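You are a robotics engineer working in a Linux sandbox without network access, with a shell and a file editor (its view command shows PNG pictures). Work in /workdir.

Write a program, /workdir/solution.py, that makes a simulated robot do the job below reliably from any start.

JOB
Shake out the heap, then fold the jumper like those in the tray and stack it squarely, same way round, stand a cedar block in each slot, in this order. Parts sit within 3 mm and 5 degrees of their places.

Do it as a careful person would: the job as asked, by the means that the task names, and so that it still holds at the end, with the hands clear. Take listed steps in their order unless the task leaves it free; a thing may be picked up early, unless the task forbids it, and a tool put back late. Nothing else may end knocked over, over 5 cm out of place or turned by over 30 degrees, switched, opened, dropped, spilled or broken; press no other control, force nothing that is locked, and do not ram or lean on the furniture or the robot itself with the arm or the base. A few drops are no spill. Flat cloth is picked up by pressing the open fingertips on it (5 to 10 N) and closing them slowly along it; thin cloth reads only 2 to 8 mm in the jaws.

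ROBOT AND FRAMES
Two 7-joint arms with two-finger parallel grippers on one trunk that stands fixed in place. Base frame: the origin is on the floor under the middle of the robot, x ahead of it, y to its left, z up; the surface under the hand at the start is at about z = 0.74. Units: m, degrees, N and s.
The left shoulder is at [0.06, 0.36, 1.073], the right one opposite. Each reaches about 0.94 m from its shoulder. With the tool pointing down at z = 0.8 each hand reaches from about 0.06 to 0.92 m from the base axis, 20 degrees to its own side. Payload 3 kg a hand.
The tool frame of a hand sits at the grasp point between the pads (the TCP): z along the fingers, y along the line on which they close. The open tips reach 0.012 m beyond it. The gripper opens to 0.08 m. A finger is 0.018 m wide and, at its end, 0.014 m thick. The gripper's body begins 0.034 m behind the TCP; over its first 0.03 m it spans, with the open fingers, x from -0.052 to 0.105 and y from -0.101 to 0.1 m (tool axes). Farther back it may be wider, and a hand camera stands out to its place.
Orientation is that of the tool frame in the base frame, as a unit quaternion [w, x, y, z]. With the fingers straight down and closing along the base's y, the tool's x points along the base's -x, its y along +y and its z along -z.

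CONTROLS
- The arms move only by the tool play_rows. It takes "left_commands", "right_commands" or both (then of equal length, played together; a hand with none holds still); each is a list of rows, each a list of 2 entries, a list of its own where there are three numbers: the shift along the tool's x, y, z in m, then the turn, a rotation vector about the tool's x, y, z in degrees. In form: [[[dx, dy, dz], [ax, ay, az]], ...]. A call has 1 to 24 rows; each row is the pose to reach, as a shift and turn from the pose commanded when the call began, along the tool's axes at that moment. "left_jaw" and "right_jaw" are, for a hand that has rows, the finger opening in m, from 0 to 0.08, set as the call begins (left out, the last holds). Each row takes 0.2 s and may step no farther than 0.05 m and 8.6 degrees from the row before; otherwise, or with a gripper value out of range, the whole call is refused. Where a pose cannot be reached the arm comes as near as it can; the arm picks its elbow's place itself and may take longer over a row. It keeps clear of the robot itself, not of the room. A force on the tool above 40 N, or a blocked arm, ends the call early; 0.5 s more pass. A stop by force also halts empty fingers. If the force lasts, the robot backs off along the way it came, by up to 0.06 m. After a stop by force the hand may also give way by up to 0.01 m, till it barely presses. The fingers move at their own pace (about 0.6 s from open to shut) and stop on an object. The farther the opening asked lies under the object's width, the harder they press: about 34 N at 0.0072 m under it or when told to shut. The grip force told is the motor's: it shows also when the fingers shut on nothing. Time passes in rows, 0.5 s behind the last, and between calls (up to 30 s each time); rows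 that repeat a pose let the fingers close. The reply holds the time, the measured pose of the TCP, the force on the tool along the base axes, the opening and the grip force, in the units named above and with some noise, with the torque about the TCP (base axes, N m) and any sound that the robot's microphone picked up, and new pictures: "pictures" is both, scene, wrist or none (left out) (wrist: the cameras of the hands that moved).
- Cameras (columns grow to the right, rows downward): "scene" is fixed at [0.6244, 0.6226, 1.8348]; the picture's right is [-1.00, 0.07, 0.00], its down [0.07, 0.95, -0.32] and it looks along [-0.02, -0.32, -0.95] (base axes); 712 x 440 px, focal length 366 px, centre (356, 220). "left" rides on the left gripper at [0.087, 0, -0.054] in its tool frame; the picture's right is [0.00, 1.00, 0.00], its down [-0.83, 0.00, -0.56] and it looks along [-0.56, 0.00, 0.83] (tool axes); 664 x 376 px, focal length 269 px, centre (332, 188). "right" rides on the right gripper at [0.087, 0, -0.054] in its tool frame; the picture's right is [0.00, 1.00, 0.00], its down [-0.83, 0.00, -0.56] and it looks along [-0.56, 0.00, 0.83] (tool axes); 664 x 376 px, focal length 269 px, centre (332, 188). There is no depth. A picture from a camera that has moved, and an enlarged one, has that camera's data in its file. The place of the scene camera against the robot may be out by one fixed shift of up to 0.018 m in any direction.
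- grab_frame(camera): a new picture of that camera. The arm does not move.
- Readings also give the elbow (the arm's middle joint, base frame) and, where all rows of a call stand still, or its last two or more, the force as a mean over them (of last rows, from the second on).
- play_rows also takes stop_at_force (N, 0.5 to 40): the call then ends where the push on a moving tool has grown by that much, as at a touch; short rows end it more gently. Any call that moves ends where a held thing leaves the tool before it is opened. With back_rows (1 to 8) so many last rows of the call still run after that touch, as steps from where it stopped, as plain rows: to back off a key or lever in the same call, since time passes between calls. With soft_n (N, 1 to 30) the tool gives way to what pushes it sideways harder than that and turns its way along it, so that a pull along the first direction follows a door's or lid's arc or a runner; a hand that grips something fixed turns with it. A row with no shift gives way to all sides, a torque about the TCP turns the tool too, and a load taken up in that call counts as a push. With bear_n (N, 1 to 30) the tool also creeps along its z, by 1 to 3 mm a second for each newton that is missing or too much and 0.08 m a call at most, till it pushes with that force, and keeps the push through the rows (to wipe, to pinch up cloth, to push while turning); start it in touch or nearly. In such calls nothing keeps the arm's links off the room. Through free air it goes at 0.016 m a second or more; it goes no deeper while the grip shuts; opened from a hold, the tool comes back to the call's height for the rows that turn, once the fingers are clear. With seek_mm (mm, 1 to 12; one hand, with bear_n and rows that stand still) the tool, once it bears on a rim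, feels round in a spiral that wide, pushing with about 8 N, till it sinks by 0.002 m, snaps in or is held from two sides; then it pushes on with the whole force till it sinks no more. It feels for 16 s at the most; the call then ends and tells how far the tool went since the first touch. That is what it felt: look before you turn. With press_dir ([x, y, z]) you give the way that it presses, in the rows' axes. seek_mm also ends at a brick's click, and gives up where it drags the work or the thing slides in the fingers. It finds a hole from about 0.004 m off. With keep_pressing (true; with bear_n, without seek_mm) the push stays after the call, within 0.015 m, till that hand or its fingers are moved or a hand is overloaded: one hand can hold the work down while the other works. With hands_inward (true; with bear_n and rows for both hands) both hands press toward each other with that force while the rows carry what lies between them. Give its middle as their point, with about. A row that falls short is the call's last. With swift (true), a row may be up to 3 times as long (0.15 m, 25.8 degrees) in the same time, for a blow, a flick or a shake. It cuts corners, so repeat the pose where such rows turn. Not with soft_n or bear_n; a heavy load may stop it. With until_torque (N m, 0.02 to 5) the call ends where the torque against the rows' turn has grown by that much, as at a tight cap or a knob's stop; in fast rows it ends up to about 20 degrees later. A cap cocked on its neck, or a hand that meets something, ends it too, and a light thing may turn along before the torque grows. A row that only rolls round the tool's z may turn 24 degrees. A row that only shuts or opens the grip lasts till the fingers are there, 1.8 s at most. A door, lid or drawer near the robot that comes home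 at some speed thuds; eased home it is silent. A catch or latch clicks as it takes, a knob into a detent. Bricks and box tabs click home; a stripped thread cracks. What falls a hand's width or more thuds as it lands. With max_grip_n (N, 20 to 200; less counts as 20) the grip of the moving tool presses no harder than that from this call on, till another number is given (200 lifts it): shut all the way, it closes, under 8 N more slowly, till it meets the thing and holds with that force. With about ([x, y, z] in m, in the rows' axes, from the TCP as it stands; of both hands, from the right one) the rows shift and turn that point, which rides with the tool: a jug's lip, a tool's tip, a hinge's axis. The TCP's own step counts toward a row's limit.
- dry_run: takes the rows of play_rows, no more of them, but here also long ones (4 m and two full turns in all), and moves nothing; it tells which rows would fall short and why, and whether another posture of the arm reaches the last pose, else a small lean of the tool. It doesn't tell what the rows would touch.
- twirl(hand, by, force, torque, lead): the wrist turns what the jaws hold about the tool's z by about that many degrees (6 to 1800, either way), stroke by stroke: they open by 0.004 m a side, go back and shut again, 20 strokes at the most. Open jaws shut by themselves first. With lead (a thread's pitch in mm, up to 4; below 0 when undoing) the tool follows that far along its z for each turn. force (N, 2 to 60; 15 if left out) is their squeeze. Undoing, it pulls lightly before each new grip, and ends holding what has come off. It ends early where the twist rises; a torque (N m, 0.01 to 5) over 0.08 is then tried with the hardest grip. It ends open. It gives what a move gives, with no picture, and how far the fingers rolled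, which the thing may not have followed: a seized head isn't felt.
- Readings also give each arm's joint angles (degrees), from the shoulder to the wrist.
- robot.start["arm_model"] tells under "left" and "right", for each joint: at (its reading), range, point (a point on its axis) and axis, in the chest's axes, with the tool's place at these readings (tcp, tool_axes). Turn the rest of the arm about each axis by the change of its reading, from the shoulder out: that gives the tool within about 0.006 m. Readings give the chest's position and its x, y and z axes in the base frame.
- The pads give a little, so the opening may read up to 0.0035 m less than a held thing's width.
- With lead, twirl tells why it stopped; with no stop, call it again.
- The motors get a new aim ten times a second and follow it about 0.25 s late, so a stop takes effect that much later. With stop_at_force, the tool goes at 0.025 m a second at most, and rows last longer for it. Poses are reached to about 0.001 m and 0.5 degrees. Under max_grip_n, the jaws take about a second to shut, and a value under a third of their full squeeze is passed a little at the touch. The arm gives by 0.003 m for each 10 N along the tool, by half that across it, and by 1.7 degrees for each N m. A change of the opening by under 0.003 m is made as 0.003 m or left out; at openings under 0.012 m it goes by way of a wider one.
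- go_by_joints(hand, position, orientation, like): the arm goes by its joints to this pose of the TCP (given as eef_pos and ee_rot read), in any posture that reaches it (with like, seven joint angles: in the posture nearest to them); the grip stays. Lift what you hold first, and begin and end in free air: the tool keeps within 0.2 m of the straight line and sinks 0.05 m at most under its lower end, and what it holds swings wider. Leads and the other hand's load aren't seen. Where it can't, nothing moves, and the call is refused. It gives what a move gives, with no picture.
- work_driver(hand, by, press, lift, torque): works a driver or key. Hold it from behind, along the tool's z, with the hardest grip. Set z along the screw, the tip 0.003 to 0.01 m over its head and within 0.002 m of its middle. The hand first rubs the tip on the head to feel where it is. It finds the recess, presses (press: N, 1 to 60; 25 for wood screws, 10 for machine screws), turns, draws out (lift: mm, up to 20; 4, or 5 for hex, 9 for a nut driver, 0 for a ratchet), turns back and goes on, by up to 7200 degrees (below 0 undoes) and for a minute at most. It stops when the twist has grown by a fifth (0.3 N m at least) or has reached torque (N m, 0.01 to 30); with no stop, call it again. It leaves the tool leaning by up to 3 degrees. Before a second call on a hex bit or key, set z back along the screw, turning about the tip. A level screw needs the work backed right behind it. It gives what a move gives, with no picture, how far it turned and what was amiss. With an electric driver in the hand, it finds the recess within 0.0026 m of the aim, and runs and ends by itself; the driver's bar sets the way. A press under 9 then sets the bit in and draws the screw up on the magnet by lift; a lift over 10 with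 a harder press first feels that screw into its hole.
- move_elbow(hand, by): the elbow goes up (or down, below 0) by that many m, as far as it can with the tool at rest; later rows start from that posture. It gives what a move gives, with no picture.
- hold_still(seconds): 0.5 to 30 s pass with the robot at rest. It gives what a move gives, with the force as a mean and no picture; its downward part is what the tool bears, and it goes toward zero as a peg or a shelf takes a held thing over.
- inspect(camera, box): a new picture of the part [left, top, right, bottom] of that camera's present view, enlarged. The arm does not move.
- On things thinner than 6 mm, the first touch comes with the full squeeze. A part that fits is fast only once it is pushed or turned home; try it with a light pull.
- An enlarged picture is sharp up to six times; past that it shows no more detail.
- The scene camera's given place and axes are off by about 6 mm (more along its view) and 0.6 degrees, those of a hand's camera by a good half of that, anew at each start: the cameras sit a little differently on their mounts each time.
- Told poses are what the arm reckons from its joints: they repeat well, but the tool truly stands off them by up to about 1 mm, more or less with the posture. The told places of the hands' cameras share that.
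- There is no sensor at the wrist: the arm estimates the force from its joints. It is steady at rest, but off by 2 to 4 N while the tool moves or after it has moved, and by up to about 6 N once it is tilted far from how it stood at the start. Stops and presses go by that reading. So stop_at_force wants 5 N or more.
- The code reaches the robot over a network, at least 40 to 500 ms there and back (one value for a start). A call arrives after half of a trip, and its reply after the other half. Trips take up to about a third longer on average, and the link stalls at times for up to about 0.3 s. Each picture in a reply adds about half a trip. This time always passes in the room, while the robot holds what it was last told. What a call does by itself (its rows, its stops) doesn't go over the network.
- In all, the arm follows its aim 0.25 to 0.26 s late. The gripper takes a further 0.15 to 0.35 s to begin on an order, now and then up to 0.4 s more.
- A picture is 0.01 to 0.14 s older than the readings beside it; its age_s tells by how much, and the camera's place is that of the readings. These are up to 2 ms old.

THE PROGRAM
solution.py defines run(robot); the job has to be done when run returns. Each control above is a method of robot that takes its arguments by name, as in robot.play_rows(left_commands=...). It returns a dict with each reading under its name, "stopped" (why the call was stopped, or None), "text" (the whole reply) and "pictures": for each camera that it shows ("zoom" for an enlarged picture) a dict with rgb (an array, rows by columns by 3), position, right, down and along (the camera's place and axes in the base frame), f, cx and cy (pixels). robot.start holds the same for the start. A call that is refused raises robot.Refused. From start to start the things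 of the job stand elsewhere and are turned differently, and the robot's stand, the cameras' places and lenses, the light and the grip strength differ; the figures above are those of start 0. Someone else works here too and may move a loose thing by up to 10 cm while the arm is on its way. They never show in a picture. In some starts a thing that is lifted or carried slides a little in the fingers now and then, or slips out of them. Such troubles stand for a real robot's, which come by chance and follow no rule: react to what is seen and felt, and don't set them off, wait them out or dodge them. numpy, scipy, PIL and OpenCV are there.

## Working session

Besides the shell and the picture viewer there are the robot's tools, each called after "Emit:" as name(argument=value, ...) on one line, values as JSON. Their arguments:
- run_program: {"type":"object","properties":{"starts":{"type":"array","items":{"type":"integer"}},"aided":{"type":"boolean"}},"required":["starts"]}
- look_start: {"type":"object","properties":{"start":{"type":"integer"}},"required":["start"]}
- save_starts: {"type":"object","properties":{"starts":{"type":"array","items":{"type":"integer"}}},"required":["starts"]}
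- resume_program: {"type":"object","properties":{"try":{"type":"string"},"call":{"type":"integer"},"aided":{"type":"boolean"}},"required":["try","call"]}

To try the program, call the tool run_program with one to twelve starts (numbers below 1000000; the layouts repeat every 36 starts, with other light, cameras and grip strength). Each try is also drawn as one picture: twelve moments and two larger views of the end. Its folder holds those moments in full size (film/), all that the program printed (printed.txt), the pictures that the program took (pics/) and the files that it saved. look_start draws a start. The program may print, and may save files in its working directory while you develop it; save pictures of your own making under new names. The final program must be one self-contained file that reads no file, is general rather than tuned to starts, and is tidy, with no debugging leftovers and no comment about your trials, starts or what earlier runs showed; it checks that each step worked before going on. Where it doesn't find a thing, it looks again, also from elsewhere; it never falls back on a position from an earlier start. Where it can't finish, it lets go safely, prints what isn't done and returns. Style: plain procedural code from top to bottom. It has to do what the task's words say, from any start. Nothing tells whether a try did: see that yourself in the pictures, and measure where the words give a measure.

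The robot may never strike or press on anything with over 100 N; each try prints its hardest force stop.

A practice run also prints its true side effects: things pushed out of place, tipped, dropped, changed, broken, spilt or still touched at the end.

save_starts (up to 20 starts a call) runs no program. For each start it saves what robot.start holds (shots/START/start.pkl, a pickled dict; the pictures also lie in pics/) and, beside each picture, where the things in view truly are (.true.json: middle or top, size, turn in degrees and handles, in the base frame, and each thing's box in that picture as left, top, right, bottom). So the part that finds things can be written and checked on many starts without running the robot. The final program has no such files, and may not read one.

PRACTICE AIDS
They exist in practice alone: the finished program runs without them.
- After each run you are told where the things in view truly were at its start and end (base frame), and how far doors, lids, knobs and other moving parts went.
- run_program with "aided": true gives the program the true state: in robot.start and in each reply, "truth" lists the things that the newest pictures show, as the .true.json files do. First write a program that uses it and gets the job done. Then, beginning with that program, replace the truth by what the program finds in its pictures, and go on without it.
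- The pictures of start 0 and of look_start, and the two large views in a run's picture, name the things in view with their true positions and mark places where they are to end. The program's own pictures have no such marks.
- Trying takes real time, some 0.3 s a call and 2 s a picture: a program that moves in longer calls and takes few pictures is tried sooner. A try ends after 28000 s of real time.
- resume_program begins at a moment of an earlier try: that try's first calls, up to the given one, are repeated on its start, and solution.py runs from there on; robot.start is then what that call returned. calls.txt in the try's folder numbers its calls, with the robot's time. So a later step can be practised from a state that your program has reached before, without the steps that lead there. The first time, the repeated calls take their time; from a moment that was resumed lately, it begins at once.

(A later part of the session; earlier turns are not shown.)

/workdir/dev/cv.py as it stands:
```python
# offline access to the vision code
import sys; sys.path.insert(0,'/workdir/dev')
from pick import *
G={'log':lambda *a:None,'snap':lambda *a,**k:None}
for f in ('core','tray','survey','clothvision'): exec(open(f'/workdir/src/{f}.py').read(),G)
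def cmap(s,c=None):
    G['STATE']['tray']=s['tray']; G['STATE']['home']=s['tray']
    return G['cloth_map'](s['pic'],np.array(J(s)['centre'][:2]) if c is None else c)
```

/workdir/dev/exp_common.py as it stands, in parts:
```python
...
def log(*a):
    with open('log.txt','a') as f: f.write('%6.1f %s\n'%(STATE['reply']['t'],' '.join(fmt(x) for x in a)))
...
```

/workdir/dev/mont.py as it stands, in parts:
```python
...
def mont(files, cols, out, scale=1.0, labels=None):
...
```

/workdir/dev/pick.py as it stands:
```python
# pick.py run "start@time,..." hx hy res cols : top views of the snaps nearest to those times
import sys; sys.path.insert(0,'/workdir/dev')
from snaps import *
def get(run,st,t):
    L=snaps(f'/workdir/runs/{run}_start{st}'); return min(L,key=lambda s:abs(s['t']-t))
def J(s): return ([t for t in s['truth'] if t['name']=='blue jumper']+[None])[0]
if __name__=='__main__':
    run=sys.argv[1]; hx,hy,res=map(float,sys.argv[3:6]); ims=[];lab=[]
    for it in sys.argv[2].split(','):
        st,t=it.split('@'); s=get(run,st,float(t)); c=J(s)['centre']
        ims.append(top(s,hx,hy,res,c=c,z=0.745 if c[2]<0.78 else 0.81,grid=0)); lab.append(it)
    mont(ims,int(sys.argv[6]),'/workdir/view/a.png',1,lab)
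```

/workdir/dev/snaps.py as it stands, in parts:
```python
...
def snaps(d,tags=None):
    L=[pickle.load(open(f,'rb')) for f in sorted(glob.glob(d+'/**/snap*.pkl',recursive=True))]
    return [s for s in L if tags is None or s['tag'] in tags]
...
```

```bash
cd /workdir && cat > tmp/t41.py <<'EOF'
import sys; sys.path.insert(0,'/workdir/dev')
from cv import *
ims=[];lab=[]
for st,ts in ((129,(77,95,145,212)),(136,(91,138,172,220)),(121,(80,))):
    L=snaps(f'/workdir/runs/019_start{st}')
    for t in ts:
        s=min((s for s in L if s['tag']=='see_jumper'),key=lambda s:abs(s['t']-t))
        ims.append(np.ascontiguousarray(s['pic']['rgb'][...,::-1])); lab.append('%d %d'%(st,s['t']))
        print(st,s['t'],J(s).get('own_corners'))
mont(ims,3,'/workdir/view/a.png',1,lab)
EOF
python3 tmp/t41.py; sed -n 1,400p src/core.py
```

```text
129 77.7 [[0.678, 0.207, 0.672], [0.659, -0.409, 0.757], [0.518, -0.254, 0.741], [0.521, 0.02, 0.749]]
129 77.7 [[0.678, 0.207, 0.672], [0.659, -0.409, 0.757], [0.518, -0.254, 0.741], [0.521, 0.02, 0.749]]
129 150.6 [[0.485, 0.202, 0.629], [0.664, -0.383, 0.758], [0.527, -0.233, 0.741], [0.504, 0.037, 0.749]]
129 212.4 [[0.57, 0.186, 0.743], [0.63, -0.439, 0.757], [0.564, -0.211, 0.742], [0.584, 0.092, 0.742]]
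136 91.0 [[0.75, 0.151, 0.746], [0.702, -0.326, 0.749], [0.475, -0.27, 0.744], [0.513, 0.007, 0.762]]
136 138.9 [[0.403, 0.247, 0.745], [0.368, -0.334, 0.753], [0.46, -0.261, 0.741], [0.494, 0.008, 0.757]]
136 172.3 [[0.419, 0.152, 0.745], [0.405, -0.309, 0.752], [0.487, -0.251, 0.741], [0.533, 0.007, 0.741]]
136 220.0 [[0.7, 0.193, 0.746], [0.735, -0.295, 0.752], [0.483, -0.258, 0.748], [0.532, 0.007, 0.741]]
121 80.4 [[0.677, 0.466, 0.751], [0.661, -0.171, 0.744], [0.514, 0.009, 0.741], [0.534, 0.33, 0.742]]
from itertools import product

import cv2
import numpy as np
from scipy import ndimage
from scipy.optimize import least_squares
from scipy.spatial.transform import Rotation

HANDS = ("left", "right")
SIDE = {"left": 1.0, "right": -1.0}
OTHER = {"left": "right", "right": "left"}
SHOULDER = {"left": np.array([0.06, 0.36, 1.073]), "right": np.array([0.06, -0.36, 1.073])}
ARM_SPAN = (0.235, 0.697)               # shoulder to wrist: nearly folded, nearly straight
TABLE = 0.74
TOUCH = TABLE + 0.012                   # the TCP with the fingertips on the table
CAMERA_ON_HAND = np.array([0.087, 0.0, -0.054])
HAND_BODY = np.array([[x, side * y, -0.034] for x, y in ((-0.052, 0.05), (-0.025, 0.1), (0.025, 0.1), (0.105, 0.05))
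                      for side in (-1, 1)])
CELL = 0.002                            # the mesh of a map of the table
FINGERS_DOWN = Rotation.from_matrix(np.diag([-1.0, 1.0, -1.0]))

STATE = {}                              # the robot, its last reply and what has been measured


class Trouble(Exception):
    """A step did not work."""


class Missed(Trouble):
    """The fingers shut on nothing."""


def attempt(step, *arguments):
    """Runs a step that may fail without harm; tells whether it worked."""
    try:
        step(*arguments)
        return True
    except Trouble as trouble:
        log("attempt", step.__name__, trouble)  # dev
        return False


def insist(step, *arguments):
    """Runs a step, and up to three times more if the fingers miss."""
    for _ in range(3):
        try:
            return step(*arguments)
        except Missed:
            log("missed", step.__name__)  # dev
            continue
    return step(*arguments)


# ---------------------------------------------------------------- poses
# A pose is [x, y, z, yaw, lean x, lean y]. Yaw is the way the hand's camera faces; the jaws
# close across it. The lean points where the fingers point, its length is the tilt in degrees.

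def unit(v):
    v = np.asarray(v, float)
    return v / np.maximum(np.linalg.norm(v, axis=-1, keepdims=True), 1e-9)


def heading(degrees):
    return np.array([np.cos(np.radians(degrees)), np.sin(np.radians(degrees))])


def bearing(v):
    return float(np.degrees(np.arctan2(v[1], v[0])))


def across(v):
    return np.array([-v[1], v[0]])


def wrap(angle, period=360.0):
    return (angle + period / 2) % period - period / 2


def make_pose(xy, z, yaw=0.0, lean=(0.0, 0.0)):
    return np.array([xy[0], xy[1], z, yaw, lean[0], lean[1]], float)


def shifted(pose, dx=0.0, dy=0.0, dz=0.0):
    return pose + np.array([dx, dy, dz, 0.0, 0.0, 0.0])


def at_height(pose, z):
    return shifted(pose, dz=z - pose[2])


def rotation(poses):
    yaw, x, y = np.asarray(poses)[..., 3:].T
    lean = Rotation.from_rotvec(np.array([y, -x, 0 * x]).T, degrees=True)
    return lean * Rotation.from_rotvec(np.array([0 * x, 0 * x, yaw]).T, degrees=True) * FINGERS_DOWN


def reading(hand, name):
    return np.array(STATE["reply"][hand + "_" + name], float)


def tool_turn(hand):
    return Rotation.from_quat(np.roll(reading(hand, "ee_rot"), -1))


def pose_of(hand):
    axes = tool_turn(hand).as_matrix()
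    lean = unit(axes[:2, 2]) * np.degrees(np.arccos(np.clip(-axes[2, 2], -1, 1)))
    upright = Rotation.from_rotvec([-lean[1], lean[0], 0.0], degrees=True).as_matrix() @ axes
    last = STATE["yaw"][hand]
    position = reading(hand, "eef_pos")
    return make_pose(position, position[2], last + wrap(bearing(-upright[:2, 0]) - last), lean)


def stretch(hand, poses):
    """How far the wrist is from the shoulder with the tool at these poses."""
    tilt = np.radians(np.linalg.norm(poses[..., 4:], axis=-1, keepdims=True))
    fingers = np.concatenate([unit(poses[..., 4:]) * np.sin(tilt), -np.cos(tilt)], -1)
    flange = poses[..., :3] - 0.207 * fingers - SHOULDER[hand]
    along = (flange * fingers).sum(-1)
    return np.hypot(along, np.linalg.norm(flange - along[..., None] * fingers, axis=-1) - 0.088)


def overreach(hand, poses):
    """How far these poses lie outside of what the arm can reach."""
    span = stretch(hand, np.asarray(poses))
    return np.maximum(np.maximum(span - ARM_SPAN[1], ARM_SPAN[0] - span), 0.0)


def within_reach(hand, poses, way=None):
    """The poses, leaned out or in (or along a given way) as far as the arm needs."""
    flat = np.atleast_2d(poses)
    outward = unit(flat[:, :2] - SHOULDER[hand][:2])
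    way = outward if way is None else unit(way) * np.sign(outward @ way + 1e-9)[:, None]
    way = way * np.where(stretch(hand, flat) < ARM_SPAN[0], -1.0, 1.0)[:, None]
    tilts = np.arange(0.0, 80.0, 0.5)
    tried = np.repeat(flat[:, None], len(tilts), 1)
    tried[..., 4:] += way[:, None] * tilts[:, None]
    best = np.argmin(overreach(hand, tried) + 1e-4 * tilts, axis=1)
    return tried[np.arange(len(flat)), best].reshape(np.shape(poses))


def body_height(pose):
    """The height of the lowest corner of the gripper's body."""
    return pose[2] + rotation(pose).apply(HAND_BODY)[:, 2].min()


def wrist_room(hand, xy, yaw):
    """Degrees left before the wrist's last joint meets its stop."""
    middle = bearing(np.asarray(xy[:2]) - SHOULDER[hand][:2]) - 45.0 * SIDE[hand]
    return 164.0 - abs(yaw - middle)


def jaw_yaws(hand, xy, closing, near=0.0):
    """The yaws at which the jaws close along this line, the nearest to a preferred yaw first."""
    options = [wrap(bearing(closing) - 90.0, 180.0) + 180.0 * k for k in (-1, 0, 1)]
    return sorted((y for y in options if wrist_room(hand, xy, y) > 20), key=lambda y: abs(y - near))


def tool_at(hand, angles):
    """The place and the axes of the tool at these joint angles."""
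    model = STATE["robot"].start["arm_model"][hand]
    place, axes = np.array(model["tcp"]), np.array(model["tool_axes"]).T
    turns = np.array(model["axis"]) * (np.asarray(angles) - model["at"])[:, None]
    for point, turn in zip(model["point"][::-1], Rotation.from_rotvec(turns, degrees=True).as_matrix()[::-1]):
        place, axes = point + turn @ (place - point), turn @ axes
    return place + [0.0, 0.0, SHOULDER[hand][2]], axes


def easy_posture(hand, pose):
    """Joint angles for this pose with the elbow up and in one plane with the fingers."""
    facing = bearing(pose[:2] - SHOULDER[hand][:2])
    guess = np.array([-SIDE[hand] * facing, 20, 0, 110, 0, 45, SIDE[hand] * (pose[3] - facing)])
    wanted = rotation(pose).as_matrix()

    def misfit(angles):
        place, axes = tool_at(hand, angles)
        return np.r_[1000 * (place - pose[:3]), 100 * (axes - wanted).ravel(),
                     0.1 * angles[4], 0.05 * angles[2], 0.002 * (angles - guess)]

    return least_squares(misfit, guess, method="lm", max_nfev=200).x


# ---------------------------------------------------------------- moving

def call(control, **arguments):
    """Calls one of the robot's controls and keeps its reply."""
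    try:
        reply = getattr(STATE["robot"], control)(**arguments)
    except STATE["robot"].Refused as refusal:
        raise Trouble("the robot refuses: %s" % refusal) from None
    STATE["reply"] = {**STATE["reply"], "pictures": {}, **reply}
    return reply


def play(paths, jaw=None, **options):
    """One call: a list of poses for each hand, one a row; None keeps the hand where it is."""
    for hand, path in paths.items():
        origin, back = reading(hand, "eef_pos"), tool_turn(hand).inv()
        options[hand + "_commands"] = [
            [[0.0] * 3, [0.0] * 3] if pose is None else
            [back.apply(pose[:3] - origin).tolist(),
             (back * rotation(pose)).as_rotvec(degrees=True).tolist()] for pose in path]
        if jaw and hand in jaw:
            options[hand + "_jaw"] = float(jaw[hand])
    reply = call("play_rows", **options)
    for hand in paths:
        STATE["yaw"][hand] = unwound_yaw(hand)
    trace(paths, options)  # dev
    return reply


def unwound_yaw(hand):
    """The hand's yaw, counted on the turn that the wrist is on."""
    STATE["yaw"][hand] = bearing(reading(hand, "eef_pos") - SHOULDER[hand]) - 45.0 * SIDE[hand]
    return pose_of(hand)[3]


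def between(poses, places):
    return np.stack([np.interp(places, np.arange(len(poses)), column) for column in poses.T], -1)


def plan(goals, step):
    """Evenly paced rows through each hand's poses, and for each row how many it has passed."""
    legs = max(len(poses) for poses in goals.values())
    fine = np.linspace(0, legs, 30 * legs + 1)
    ways = {hand: within_reach(hand, between(np.array([pose_of(hand)] + list(poses)), fine))
            for hand, poses in goals.items()}
    cost = np.full(len(fine) - 1, 1e-6)
    for hand, way in ways.items():
        way[0] = pose_of(hand)
        turns = rotation(way)
        cost = np.maximum(cost, np.linalg.norm(np.diff(way[:, :3], axis=0), axis=1) / step)
        cost = np.maximum(cost, np.degrees((turns[:-1].inv() * turns[1:]).magnitude()) / 7.6)
    total = np.r_[0.0, np.cumsum(cost)]
    marks = np.linspace(0, total[-1], int(np.ceil(total[-1])) + 1)[1:]
    places = np.interp(marks, total, np.arange(len(total)))
    return {hand: between(way, places) for hand, way in ways.items()}, (places / 30).astype(int)


def arrived(hand, pose):
    turn = np.degrees((tool_turn(hand).inv() * rotation(pose)).magnitude())
    return np.linalg.norm(reading(hand, "eef_pos") - pose[:3]) < 0.007 and turn < 4.0


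def move(goals, step=0.045, hold=0, jaw=None, **options):
    """Takes each hand through its poses, in step with the other; a touch that is asked for ends the move."""
    goals = {hand: list(np.atleast_2d(poses)) for hand, poses in goals.items()}
    setbacks = 0
    while True:
        paths, passed = plan(goals, step)
        last = len(passed) + hold <= 24
        count = len(passed) if last else min(24, (len(passed) + 1) // 2)
        part = {h: list(path[:count]) + [path[-1]] * (hold * last) for h, path in paths.items()}
        asked = {name: value for name, value in options.items() if last or name != "pictures"}
        reply = play(part, jaw, **asked)
        if reply["stopped"]:
            if "stop_at_force" in options:
                return reply
            raise Trouble(reply["stopped"].split(";")[0])
        if all(arrived(hand, path[-1]) for hand, path in part.items()):
            if last:
                return reply
            done = passed[count - 1]
        else:
            setbacks += 1
            if setbacks > 3:
                raise Trouble("an arm cannot follow its way")
            gaps = sum(np.linalg.norm(paths[h][:count, :3] - pose_of(h)[:3], axis=1) for h in paths)
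            done = passed[np.argmin(gaps)]
        goals = {hand: poses[min(done, len(poses) - 1):] for hand, poses in goals.items()}


def swing(hand, pose):
    """Takes a hand to this pose by its joints, and the arm into an easy posture."""
    call("go_by_joints", hand=hand, position=pose[:3].tolist(),
         orientation=np.roll(rotation(pose).as_quat(), 1).tolist(), like=easy_posture(hand, pose).tolist())
    STATE["yaw"][hand] = unwound_yaw(hand)
    trace({hand: []}, {"goal": np.round(pose, 3).tolist()})  # dev


def travel(hand, pose):
    """Takes a hand up from the table and through free air to this pose."""
    if pose_of(hand)[2] < 0.895:
        move({hand: at_height(pose_of(hand), 0.91)})
    pose = within_reach(hand, pose)
    if not (attempt(swing, hand, pose) and arrived(hand, pose)):
        move({hand: pose})


def set_jaws(jaw, rows=1, **options):
    return play({hand: [None] * rows for hand in jaw}, jaw, **options)


def arc(start, end, rise, count=12):
    """Poses on a bow from start to end."""
    angles = np.pi * np.arange(1, count + 1) / count
    shares = 0.5 * angles / np.pi + 0.25 * (1 - np.cos(angles))
    return [shifted(start + (end - start) * s, dz=rise * np.sin(a)) for s, a in zip(shares, angles)]


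def rest_pose(hand):
    return make_pose((0.40, STATE["middle"] + 0.5 * SIDE[hand]), 1.1)


# ---------------------------------------------------------------- looking

def project(picture, points):
    d = np.asarray(points, float) - picture["position"]
    depth = np.maximum(d @ picture["along"], 1e-3)
    return np.stack([picture["cx"] + picture["f"] * (d @ picture["right"]) / depth,
                     picture["cy"] + picture["f"] * (d @ picture["down"]) / depth], -1)


def sample(picture, image, points):
    """What an image of this picture's size holds at these points in the room; 0 outside it."""
    u, v = np.moveaxis(project(picture, points) - 0.5, -1, 0)
    return ndimage.map_coordinates(np.asarray(image, np.float32), [v, u], order=1, output=float)


def in_view(picture, points):
    """Whether these points show in a hand's picture, clear of its border and of the fingers."""
    u, v = np.moveaxis(project(picture, points), -1, 0)
    height, width = picture["rgb"].shape[:2]
    return (u > 4) & (u < width - 4) & (v > 4) & (v < 0.67 * height)


def corrected(picture, mount):
    """The picture with its camera shifted (m) and turned (radians) on its mount."""
    axes = np.array([picture["right"], picture["down"], picture["along"]])
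    right, down, along = Rotation.from_rotvec(mount[3:]).as_matrix().T @ axes
    return dict(picture, position=picture["position"] + mount[:3] @ axes, right=right, down=down, along=along)


def grid(centre, half, z, cell):
    xs = centre[0] + np.arange(-half[0], half[0], cell)
    ys = centre[1] + np.arange(-half[1], half[1], cell)
    x, y = np.meshgrid(xs, ys, indexing="ij")
    return np.stack([x, y, np.full_like(x, z)], -1)


def log_colours(picture):
    return np.moveaxis(np.log(cv2.GaussianBlur(picture["rgb"].astype(np.float32), (0, 0), 0.8) + 4.0), -1, 0)


def log_grey(picture):
    return np.log(picture["rgb"].astype(np.float32).sum(-1) + 10.0)


def is_blue(picture):
    r, g, b = log_colours(picture)
    return np.minimum(b - g, 0.5 * (b - r)) > 0.07


def is_green(picture):
    r, g, b = log_colours(picture)
    return (g - r > 0.03) & (g - b > 0.0)


def redness(picture):
    r, g, b = log_colours(picture)
    return r - 1.5 * g + 0.5 * b


def view_pose(hand, xy, height, yaw=0.0):
    """A pose from which the hand's camera sees this place from above, clear of the fingers."""
    poses = []
    for pitch in range(-24, 40, 2):
        pose = make_pose((0, 0), 0, yaw, heading(yaw) * pitch)
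        back = heading(yaw) * height * np.tan(np.radians(pitch + 24))
        pose[:3] = np.r_[np.asarray(xy[:2]) - back, TABLE + height] - rotation(pose).apply(CAMERA_ON_HAND)
        poses.append(pose)
    return poses[np.argmin(overreach(hand, poses))]


def picture_of(hand):
    """The hand's picture at this moment."""
    if hand not in STATE["reply"]["pictures"]:
        call("grab_frame", camera=hand)
    return corrected(STATE["reply"]["pictures"][hand], STATE["mount"][hand])


def look(hand, xy, height, yaw=0.0):
    """A picture of this place from above."""
    pose = view_pose(hand, xy, height, yaw)
    above = at_height(pose_of(hand), max(pose_of(hand)[2], min(pose[2], 0.92)))
    move({hand: [above, pose]}, hold=1, jaw={hand: 0.08}, pictures="wrist")
    snap(picture_of(hand))  # dev
    return picture_of(hand)
```

View /workdir/view/a.png

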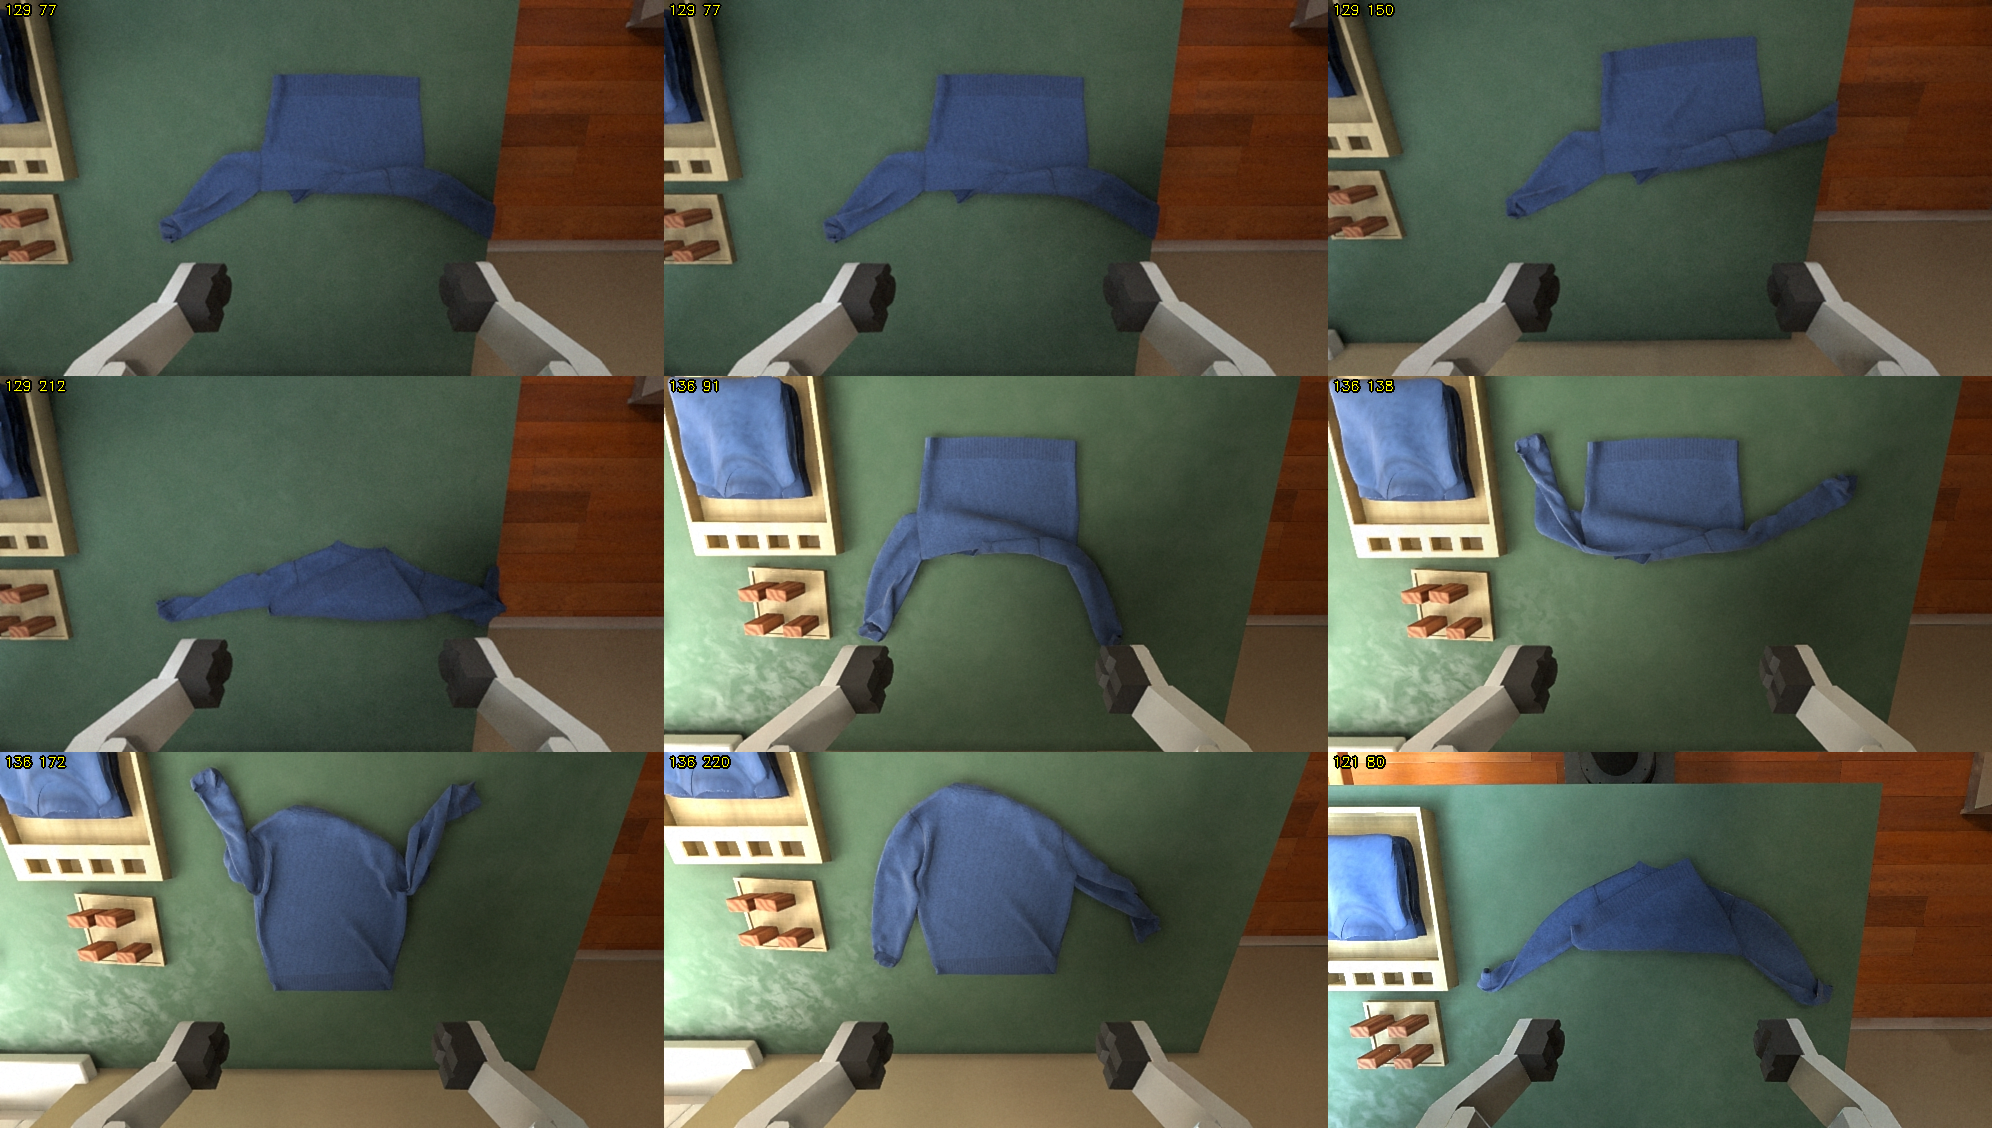

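```bash
cd /workdir && cat > tmp/t42.py <<'EOF'
import sys; sys.path.insert(0,'/workdir/dev')
from cv import *
for d in sorted(glob.glob('/workdir/runs/019_start*')+glob.glob('/workdir/runs/018_start*')):
    L=[s for s in snaps(d) if s['tag']=='see_jumper']
    out=[]
    for s in L[:4]:
        tray=s['tray']; ys=np.arange(tray[1]+0.6,tray[1]+1.3,0.002)
        for x in (0.4,0.7):
            P=np.c_[0*ys+x,ys,0*ys+0.74]
            ok=G['in_view'](s['pic'],P)
            g=(G['sample'](s['pic'],G['is_green'](s['pic']),P)>0.5)|(G['sample'](s['pic'],G['is_blue'](s['pic']),P)>0.5)
            bad=ok&~g
            bad=np.convolve(bad,np.ones(12),'valid')==12
            if bad.any(): out.append(round(ys[np.argmax(bad)]-tray[1],3))
    print(d[-12:],L[0]['tray'].round(3),out)
EOF
python3 tmp/t42.py; cat src/survey.py src/tray.py
```

```text
018_start100 [ 0.383 -0.513  0.447] [np.float64(0.91), np.float64(0.91), np.float64(0.904), np.float64(0.904)]
018_start102 [ 0.432 -0.56   0.548] [np.float64(0.908), np.float64(0.912), np.float64(0.91), np.float64(0.91)]
018_start106 [ 0.433 -0.16   0.508] [np.float64(0.912), np.float64(0.912), np.float64(0.914), np.float64(0.914)]
/018_start72 [ 0.434 -0.06   0.095] [np.float64(0.908), np.float64(0.91), np.float64(0.91), np.float64(0.912)]
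/018_start73 [ 0.483 -0.41   0.101] [np.float64(0.91), np.float64(0.914), np.float64(0.912), np.float64(0.914)]
/018_start74 [ 0.433 -0.461 -0.223] [np.float64(0.912), np.float64(0.912), np.float64(0.91), np.float64(0.91)]
/018_start77 [ 0.432 -0.362  0.475] [np.float64(0.908), np.float64(0.908), np.float64(0.906), np.float64(0.906)]
/018_start85 [ 0.534 -0.36   0.006] [np.float64(0.91), np.float64(0.912), np.float64(0.91), np.float64(0.91), np.float64(0.91), np.float64(0.91)]
/018_start87 [ 0.433 -0.261  0.629] [np.float64(0.91), np.float64(0.91), np.float64(0.91), np.float64(0.91), np.float64(0.91)]
/018_start90 [ 0.432 -0.561  0.35 ] [np.float64(0.908), np.float64(0.912), np.float64(0.912), np.float64(0.912)]
/018_start92 [ 0.383 -0.459 -0.02 ] [np.float64(0.902), np.float64(0.9), np.float64(0.9), np.float64(0.9)]
/018_start93 [ 0.382 -0.712  0.982] [np.float64(0.904), np.float64(0.904), np.float64(0.904), np.float64(0.902)]
019_start108 [ 0.433 -0.06   0.208] [np.float64(0.898), np.float64(0.902), np.float64(0.898), np.float64(0.896)]
019_start109 [ 0.482 -0.412  0.677] [np.float64(0.912), np.float64(0.912), np.float64(0.914), np.float64(0.914)]
019_start110 [ 0.431 -0.459  0.026] [np.float64(0.904), np.float64(0.902), np.float64(0.902), np.float64(0.902)]
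019_start113 [ 0.432 -0.36   0.417] [np.float64(0.906), np.float64(0.91), np.float64(0.904), np.float64(0.906)]
019_start121 [ 0.534 -0.361  0.401] [np.float64(0.908), np.float64(0.906), np.float64(0.904), np.float64(0.902), np.float64(0.904), np.float64(0.904)]
019_start126 [ 0.431 -0.56   0.143] [np.float64(0.908), np.float64(0.91), np.float64(0.91), np.float64(0.908)]
019_start128 [ 0.383 -0.459  0.22 ] [np.float64(0.902), np.float64(0.902), np.float64(0.904), np.float64(0.902)]
019_start129 [ 0.384 -0.711  0.062] [np.float64(0.912), np.float64(0.912), np.float64(0.91), np.float64(0.91), np.float64(0.912)]
019_start134 [ 0.432 -0.26   0.418] [np.float64(0.904), np.float64(0.902), np.float64(0.9), np.float64(0.898)]
019_start136 [ 0.382 -0.511  0.471] [np.float64(0.908), np.float64(0.91), np.float64(0.912), np.float64(0.91)]
019_start142 [ 0.433 -0.162  1.393] [np.float64(0.904), np.float64(0.904), np.float64(0.896), np.float64(0.898)]
019_start144 [ 0.432 -0.061  0.052] [np.float64(0.91), np.float64(0.908), np.float64(0.904), np.float64(0.906)]
def blue_patches(picture, centre, half, z):
    """The blue patches at this height, the largest first: their points and the share of table around."""
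    points = grid(centre, half, z, CELL)
    labels, count = ndimage.label(ndimage.binary_opening(sample(picture, is_blue(picture), points) > 0.5))
    green = sample(picture, is_green(picture), points)
    sizes = np.bincount(labels.ravel())[1:] * CELL ** 2
    patches = []
    for k in np.argsort(-sizes)[:(sizes > 0.003).sum()]:
        gap = ndimage.distance_transform_edt(labels != k + 1) * CELL
        patches.append((points[labels == k + 1][:, :2], green[(gap > 0.008) & (gap < 0.018)].mean()))
    return patches


def box_around(points, turn=0.0):
    """The place and the size of the smallest rectangle round the points, turned near the given turn."""
    angle = cv2.minAreaRect((1000 * points).astype(np.float32))[2]
    place = np.array([0.0, 0.0, turn + wrap(angle - turn, 90.0)])
    low, high = np.percentile(own(place, points), [0.2, 99.8], axis=0)
    return np.r_[placed(place, (low + high) / 2), place[2]], high - low + CELL


def pile_in(picture, centre, half):
    """The place of a blue square that lies on wood, or None."""
    for points, green in blue_patches(picture, centre, half, PILE_TOP - 0.008):
        place, size = box_around(points)
        if green < 0.4 and (abs(size - 0.2) < 0.05).all() and len(points) * CELL ** 2 > 0.7 * size.prod():
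            return place
    return None


def find_tray():
    """Finds the tray by its pile, and by the tray's edges how the right camera sits on its mount."""
    for spot in ((0.45, -0.36), (0.45, -0.05), (0.45, -0.65), (0.55, 0.2)):
        pile = pile_in(look("right", spot, 0.55), spot, (0.3, 0.5))
        if pile is None:
            continue
        pictures = [look("right", pile[:2] + [0.02, 0.0], 0.45)]
        pile = pile_in(pictures[0], pile, (0.25, 0.25))
        if pile is None:
            continue
        tray, _, support = fit_tray(pictures, np.r_[placed(pile, (0.025, 0.0)), pile[2]])
        if support > 60:
            pictures += [look("right", placed(tray, (0.135, 0.0)), 0.22, yaw) for yaw in (-70.0, 90.0)]
            STATE["tray"], STATE["mount"]["right"], _ = fit_tray(pictures, tray, calibrate=True)
            bar = placed(tray, [[x, y, TRAY_TOP] for x in (0.112, 0.154) for y in np.linspace(-0.1, 0.1, 20)])
            STATE["wood"] = np.median([sample(picture, redness(picture), bar) for picture in pictures])
            log("tray", tray, support, STATE["tray"], STATE["mount"]["right"], _)  # dev
            return
    raise Trouble("the tray is not to be seen")


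def check_tray():
    """Looks at the tray again; gives the picture and the place of the pile in it."""
    for height in (0.42, 0.55):
        picture = look("right", STATE["tray"][:2], height)
        pile = pile_in(picture, STATE["tray"], (0.3, 0.3))
        guesses = [STATE["tray"]] + ([] if pile is None else [np.r_[placed(pile, (0.025, 0.0)), pile[2]]])
        tray, _, support = max((fit_tray([picture], guess) for guess in guesses), key=lambda fit: fit[2])
        log("check tray", tray, support, pile)  # dev
        if support > 60:
            STATE["tray"] = tray
            return picture, pile
    raise Trouble("the tray is no longer to be seen")


def slide_tray(goal):
    """Slides the tray sideways to a place, with the open fingers against its wall."""
    for _ in range(4):
        tray = STATE["tray"]
        shift = goal[:2] - tray[:2]
        if abs(own(tray, goal[:2])[1]) < 0.012 and abs(wrap(goal[2] - tray[2])) < 6:
            return
        side = -np.sign(own(tray, goal[:2])[1])
        start, end = (make_pose(placed(place, (0.0, side * (TRAY_HALF[1] + gap))), TABLE + 0.022, place[2] + 90 * side,
                                heading(place[2] - 90 * side) * 25) for place, gap in ((tray, 0.03), (goal, 0.012)))
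        end[0] = start[0] + np.clip(end[0] - start[0], -0.2 * abs(shift[1]), 0.2 * abs(shift[1]))
        travel("right", at_height(start, 0.95))
        move({"right": at_height(start, TABLE + 0.06)}, jaw={"right": 0.08})
        if not move({"right": start}, stop_at_force=10)["stopped"]:
            move({"right": end}, step=0.012, hold=1)
            STATE["tray"] = np.r_[end[:2] - placed([0, 0, goal[2]], (0.0, side * (TRAY_HALF[1] + 0.012))), goal[2]]
        back = shifted(pose_of("right"), dy=0.02 * side)
        move({"right": [back, at_height(back, 0.95)]})
        check_tray()
    raise Trouble("the tray does not slide to its place")
# ---------------------------------------------------------------- the tray
# A place is [x, y, turn]. The tray's own x runs toward its slots.

TRAY_TOP = TABLE + 0.03
TRAY_HALF = np.array([0.16, 0.125])
SLOTS = np.array([[0.1357, 0.0535 * (k - 1.5)] for k in range(4)])
PILE_HALF = 0.092
PILE_TOP = TABLE + 0.059


def placed(place, points):
    """Points of a thing's own frame, in the room; a height stays as it is."""
    way = heading(place[2])
    points = np.array(points, float)
    points[..., :2] = place[:2] + points[..., :2] @ np.array([way, across(way)])
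    return points


def own(place, points):
    """Points of the room, in a thing's own frame."""
    way = heading(place[2])
    return (np.asarray(points)[..., :2] - place[:2]) @ np.array([way, across(way)]).T


def rectangle_edge(centre, half, z, spacing):
    """Points along a level rectangle, short of its corners, and the outward normal at each."""
    points, normals = [], []
    for normal in np.array([[1, 0], [0, 1], [-1, 0], [0, -1]]):
        reach = abs(across(normal)) @ half - 0.004
        for along in np.linspace(-reach, reach, int(2 * reach / spacing) + 2):
            points.append(np.r_[centre + normal * half + across(normal) * along, z])
            normals.append(np.r_[normal, 0.0])
    return np.array(points), np.array(normals)


def tray_edges():
    """The edges of the tray's bright top face, with normals that point off it."""
    holes = [rectangle_edge(slot, np.array([0.0116, 0.0176]), TRAY_TOP - 0.002, 0.005) for slot in SLOTS]
    holes.append(rectangle_edge((-0.025, 0.0), np.array([0.127, 0.1168]), TRAY_TOP, 0.012))
    parts = [rectangle_edge((0.0, 0.0), TRAY_HALF, TRAY_TOP, 0.008)] + [(p, -n) for p, n in holes]
    return np.concatenate([p for p, n in parts]), np.concatenate([n for p, n in parts])


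def paleness(rgb):
    return cv2.GaussianBlur(np.log(rgb[..., 0].astype(np.float32) + 12.0), (0, 0), 0.6)


def find_edges(picture, image, points, normals, span):
    """Where the image falls most steeply along each normal: the pixel, its normal, the fall."""
    offsets = np.linspace(-span, span, 41)
    lines = points[:, None] + normals[:, None] * offsets[:, None]
    fall = ndimage.gaussian_filter1d(-np.gradient(sample(picture, image, lines), axis=1), 1.0, axis=1)
    peak = np.argmax(fall, axis=1)
    weight = np.maximum(fall - 0.6 * fall.max(1, keepdims=True), 0) * (abs(np.arange(41) - peak[:, None]) < 6)
    found = points + normals * (weight @ offsets / (weight.sum(1) + 1e-9))[:, None]
    pixels = project(picture, found)
    tangents = project(picture, found + 0.001 * np.cross(normals, [0.0, 0.0, 1.0])) - pixels
    clear = in_view(picture, lines).all(1) & (abs(peak - 20) < 18)
    return pixels, unit(across(tangents.T).T), clear * fall.max(1) * 20 / span


def fit_tray(pictures, place, calibrate=False):
    """The tray's place, the camera's shift on its mount if asked, and how many edge points fit."""
    points, normals = tray_edges()
    images = [paleness(picture["rgb"]) for picture in pictures]
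    scale = np.array([0.004] * 3 + [0.007] * 3) * (1.0 if calibrate else 1e-4)
    values = np.r_[place, np.zeros(6)]

    def misfit(values):
        errors = []
        for picture, (pixels, ways, fall) in zip(pictures, edges):
            model = project(corrected(picture, values[3:] * scale), placed(values, points))
            errors.append(((model - pixels) * ways).sum(1)[fall > 80.0])
        return np.concatenate(errors + [0.5 * values[3:], 1e-3 * (values[:3] - place)])

    for span, tolerance in ((0.012, 3.0), (0.008, 1.5), (0.005, 0.7), (0.004, 0.4)):
        edges = [find_edges(corrected(picture, values[3:] * scale), image, placed(values, points),
                            placed([0, 0, values[2]], normals), span) for picture, image in zip(pictures, images)]
        values = least_squares(misfit, values, loss="cauchy", f_scale=tolerance,
                               x_scale=[0.003] * 2 + [1.0] * 7, max_nfev=12).x
    return values[:3], values[3:] * scale, int((abs(misfit(values)[:-9]) < 1.0).sum())
```

```bash
cd /workdir && cat > tmp/t43.py <<'EOF'
# collar bump at the strip's near end against the true neck
import sys; sys.path.insert(0,'/workdir/dev')
from cv import *
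import re
own=G['own']
def arr(l,k=0): return np.array(eval(re.findall(r'\[[^\[\]]*\]',l)[k]))
rows=[]
for run in sys.argv[1:]:
  for d in sorted(glob.glob(f'/workdir/runs/{run}_start*')):
    L=snaps(d); txt=open(d+'/log.txt').read().split('\n')
    for i,sl in enumerate(txt):
        if ' strip ' not in sl or ' missed ' in ''.join(txt[i-2:i]): continue
        last=lambda k:[x for x in txt[:i] if k in x][-1]
        T=lambda l:float(l.split()[0])
        s=min((s for s in L if s['tag']=='see_jumper'),key=lambda s:abs(s['t']-T(sl)))
        place=arr(last(' flat ')); c=cmap(s); strip,length=G['middle_line'](c,place[2])
        P=own(strip,G['covered'](c))
        est=[1000*P[P[:,0]<u,1].mean() for u in (0.006,0.01,0.014)]
        est+=[1000*np.mean(np.percentile(P[P[:,0]<u,1],[3,97])) for u in (0.008,0.012)]
        n=1000*own(strip,np.array(J(s)['neck']))
        print(d[-11:],n.round(),np.round(est),round(length,3)); rows.append([n[1]]+est)
rows=np.array(rows); print(np.corrcoef(rows.T)[0].round(2)); print('sd',rows[:,0].std().round(1),[(g,(rows[:,:1]-g*np.clip(rows[:,1:],-15,15)).std(0).round(1)) for g in (0.7,1)])
EOF
python3 tmp/t43.py 017 018 019
```

```text
017_start39 [-2. 15.] [-6. -3. -2.  2.  1.] 0.351
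017_start39 [2. 9.] [14. 13. 12.  8. 11.] 0.356
017_start40 [11. -3.] [-27. -24. -21. -19. -17.] 0.364
017_start42 [4. 6.] [-6. -4. -3.  1. -1.] 0.364
017_start43 [ 1. -3.] [-10.  -9.  -9.  -4.  -8.] 0.347
017_start48 [ 1. -5.] [-4. -3. -2. -3. -1.] 0.364
017_start54 [2. 0.] [-23. -21. -21. -17. -19.] 0.364
017_start54 [ 1. -1.] [-1.  0.  1. -1.  1.] 0.352
017_start55 [16. 34.] [-12. -14. -13. -16. -14.] 0.35
017_start55 [ 23. -64.] [-6. -4. -3. -2. -2.] 0.371
017_start56 [ 3. 14.] [4. 6. 4. 9. 6.] 0.358
017_start56 [ 0. 10.] [-1.  1. -0.  6.  3.] 0.355
017_start59 [  0. -10.] [-20. -15. -11. -13.  -7.] 0.357
017_start59 [-1. -0.] [-5. -4. -3. -1. -2.] 0.367
017_start61 [ 4. -4.] [-7. -7. -6. -4. -5.] 0.365
017_start61 [ 3. -8.] [-7. -6. -6. -3. -4.] 0.36
017_start67 [9. 8.] [-15. -11. -10.  -6.  -5.] 0.364
017_start67 [8. 6.] [11.  9.  8.  6.  7.] 0.362
017_start69 [3. 8.] [-21. -10.  -7.  -1.  -1.] 0.352
18_start100 [ -4. -14.] [-19. -18. -18. -16. -16.] 0.357
18_start102 [ 9. -1.] [-6. -5. -5. -4. -4.] 0.359
18_start106 [  8. -15.] [-12. -12. -11. -13. -13.] 0.366
018_start72 [-3.  1.] [-8. -5. -4. -4. -1.] 0.365
018_start73 [ 1. -5.] [-17. -13. -10. -10.  -6.] 0.359
018_start74 [-1.  3.] [-25. -22. -20. -19. -17.] 0.364
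018_start77 [ 5. 11.] [-4. -1. -1.  4.  1.] 0.358
018_start85 [ 3. -3.] [ 3.  1.  1. -2. -0.] 0.362
018_start87 [ 0. -5.] [-1. -2. -2. -3. -3.] 0.361
018_start90 [ 5. -5.] [-4. -5. -6. -6. -7.] 0.356
018_start92 [-1.  7.] [-7. -4. -3. -0. -0.] 0.366
018_start93 [ 3. -5.] [-17. -15. -14. -12. -12.] 0.338
19_start108 [4. 4.] [-9. -7. -5. -5. -4.] 0.362
19_start109 [2. 8.] [2. 3. 3. 6. 4.] 0.365
19_start110 [1. 1.] [-2. -2. -2. -2. -1.] 0.361
19_start113 [7. 8.] [-8. -5. -6.  1. -1.] 0.367
19_start121 [ 0. 12.] [-0.  2.  2.  6.  5.] 0.363
19_start126 [-5. -0.] [-3. -3. -3. -3. -3.] 0.361
19_start128 [2. 6.] [-3. -1. -2.  4.  2.] 0.364
19_start134 [-5.  3.] [-15. -12. -11.  -6.  -8.] 0.358
19_start142 [-3. 14.] [-1.  3.  4.  7.  8.] 0.358
19_start144 [  0. -14.] [-5. -3. -2. -0. -1.] 0.324
[1.   0.16 0.18 0.18 0.24 0.21]
sd 13.7 [(0.7, array([13.7, 13.6, 13.6, 13.3, 13.4])), (1, array([14.3, 14. , 14. , 13.6, 13.8]))]
```

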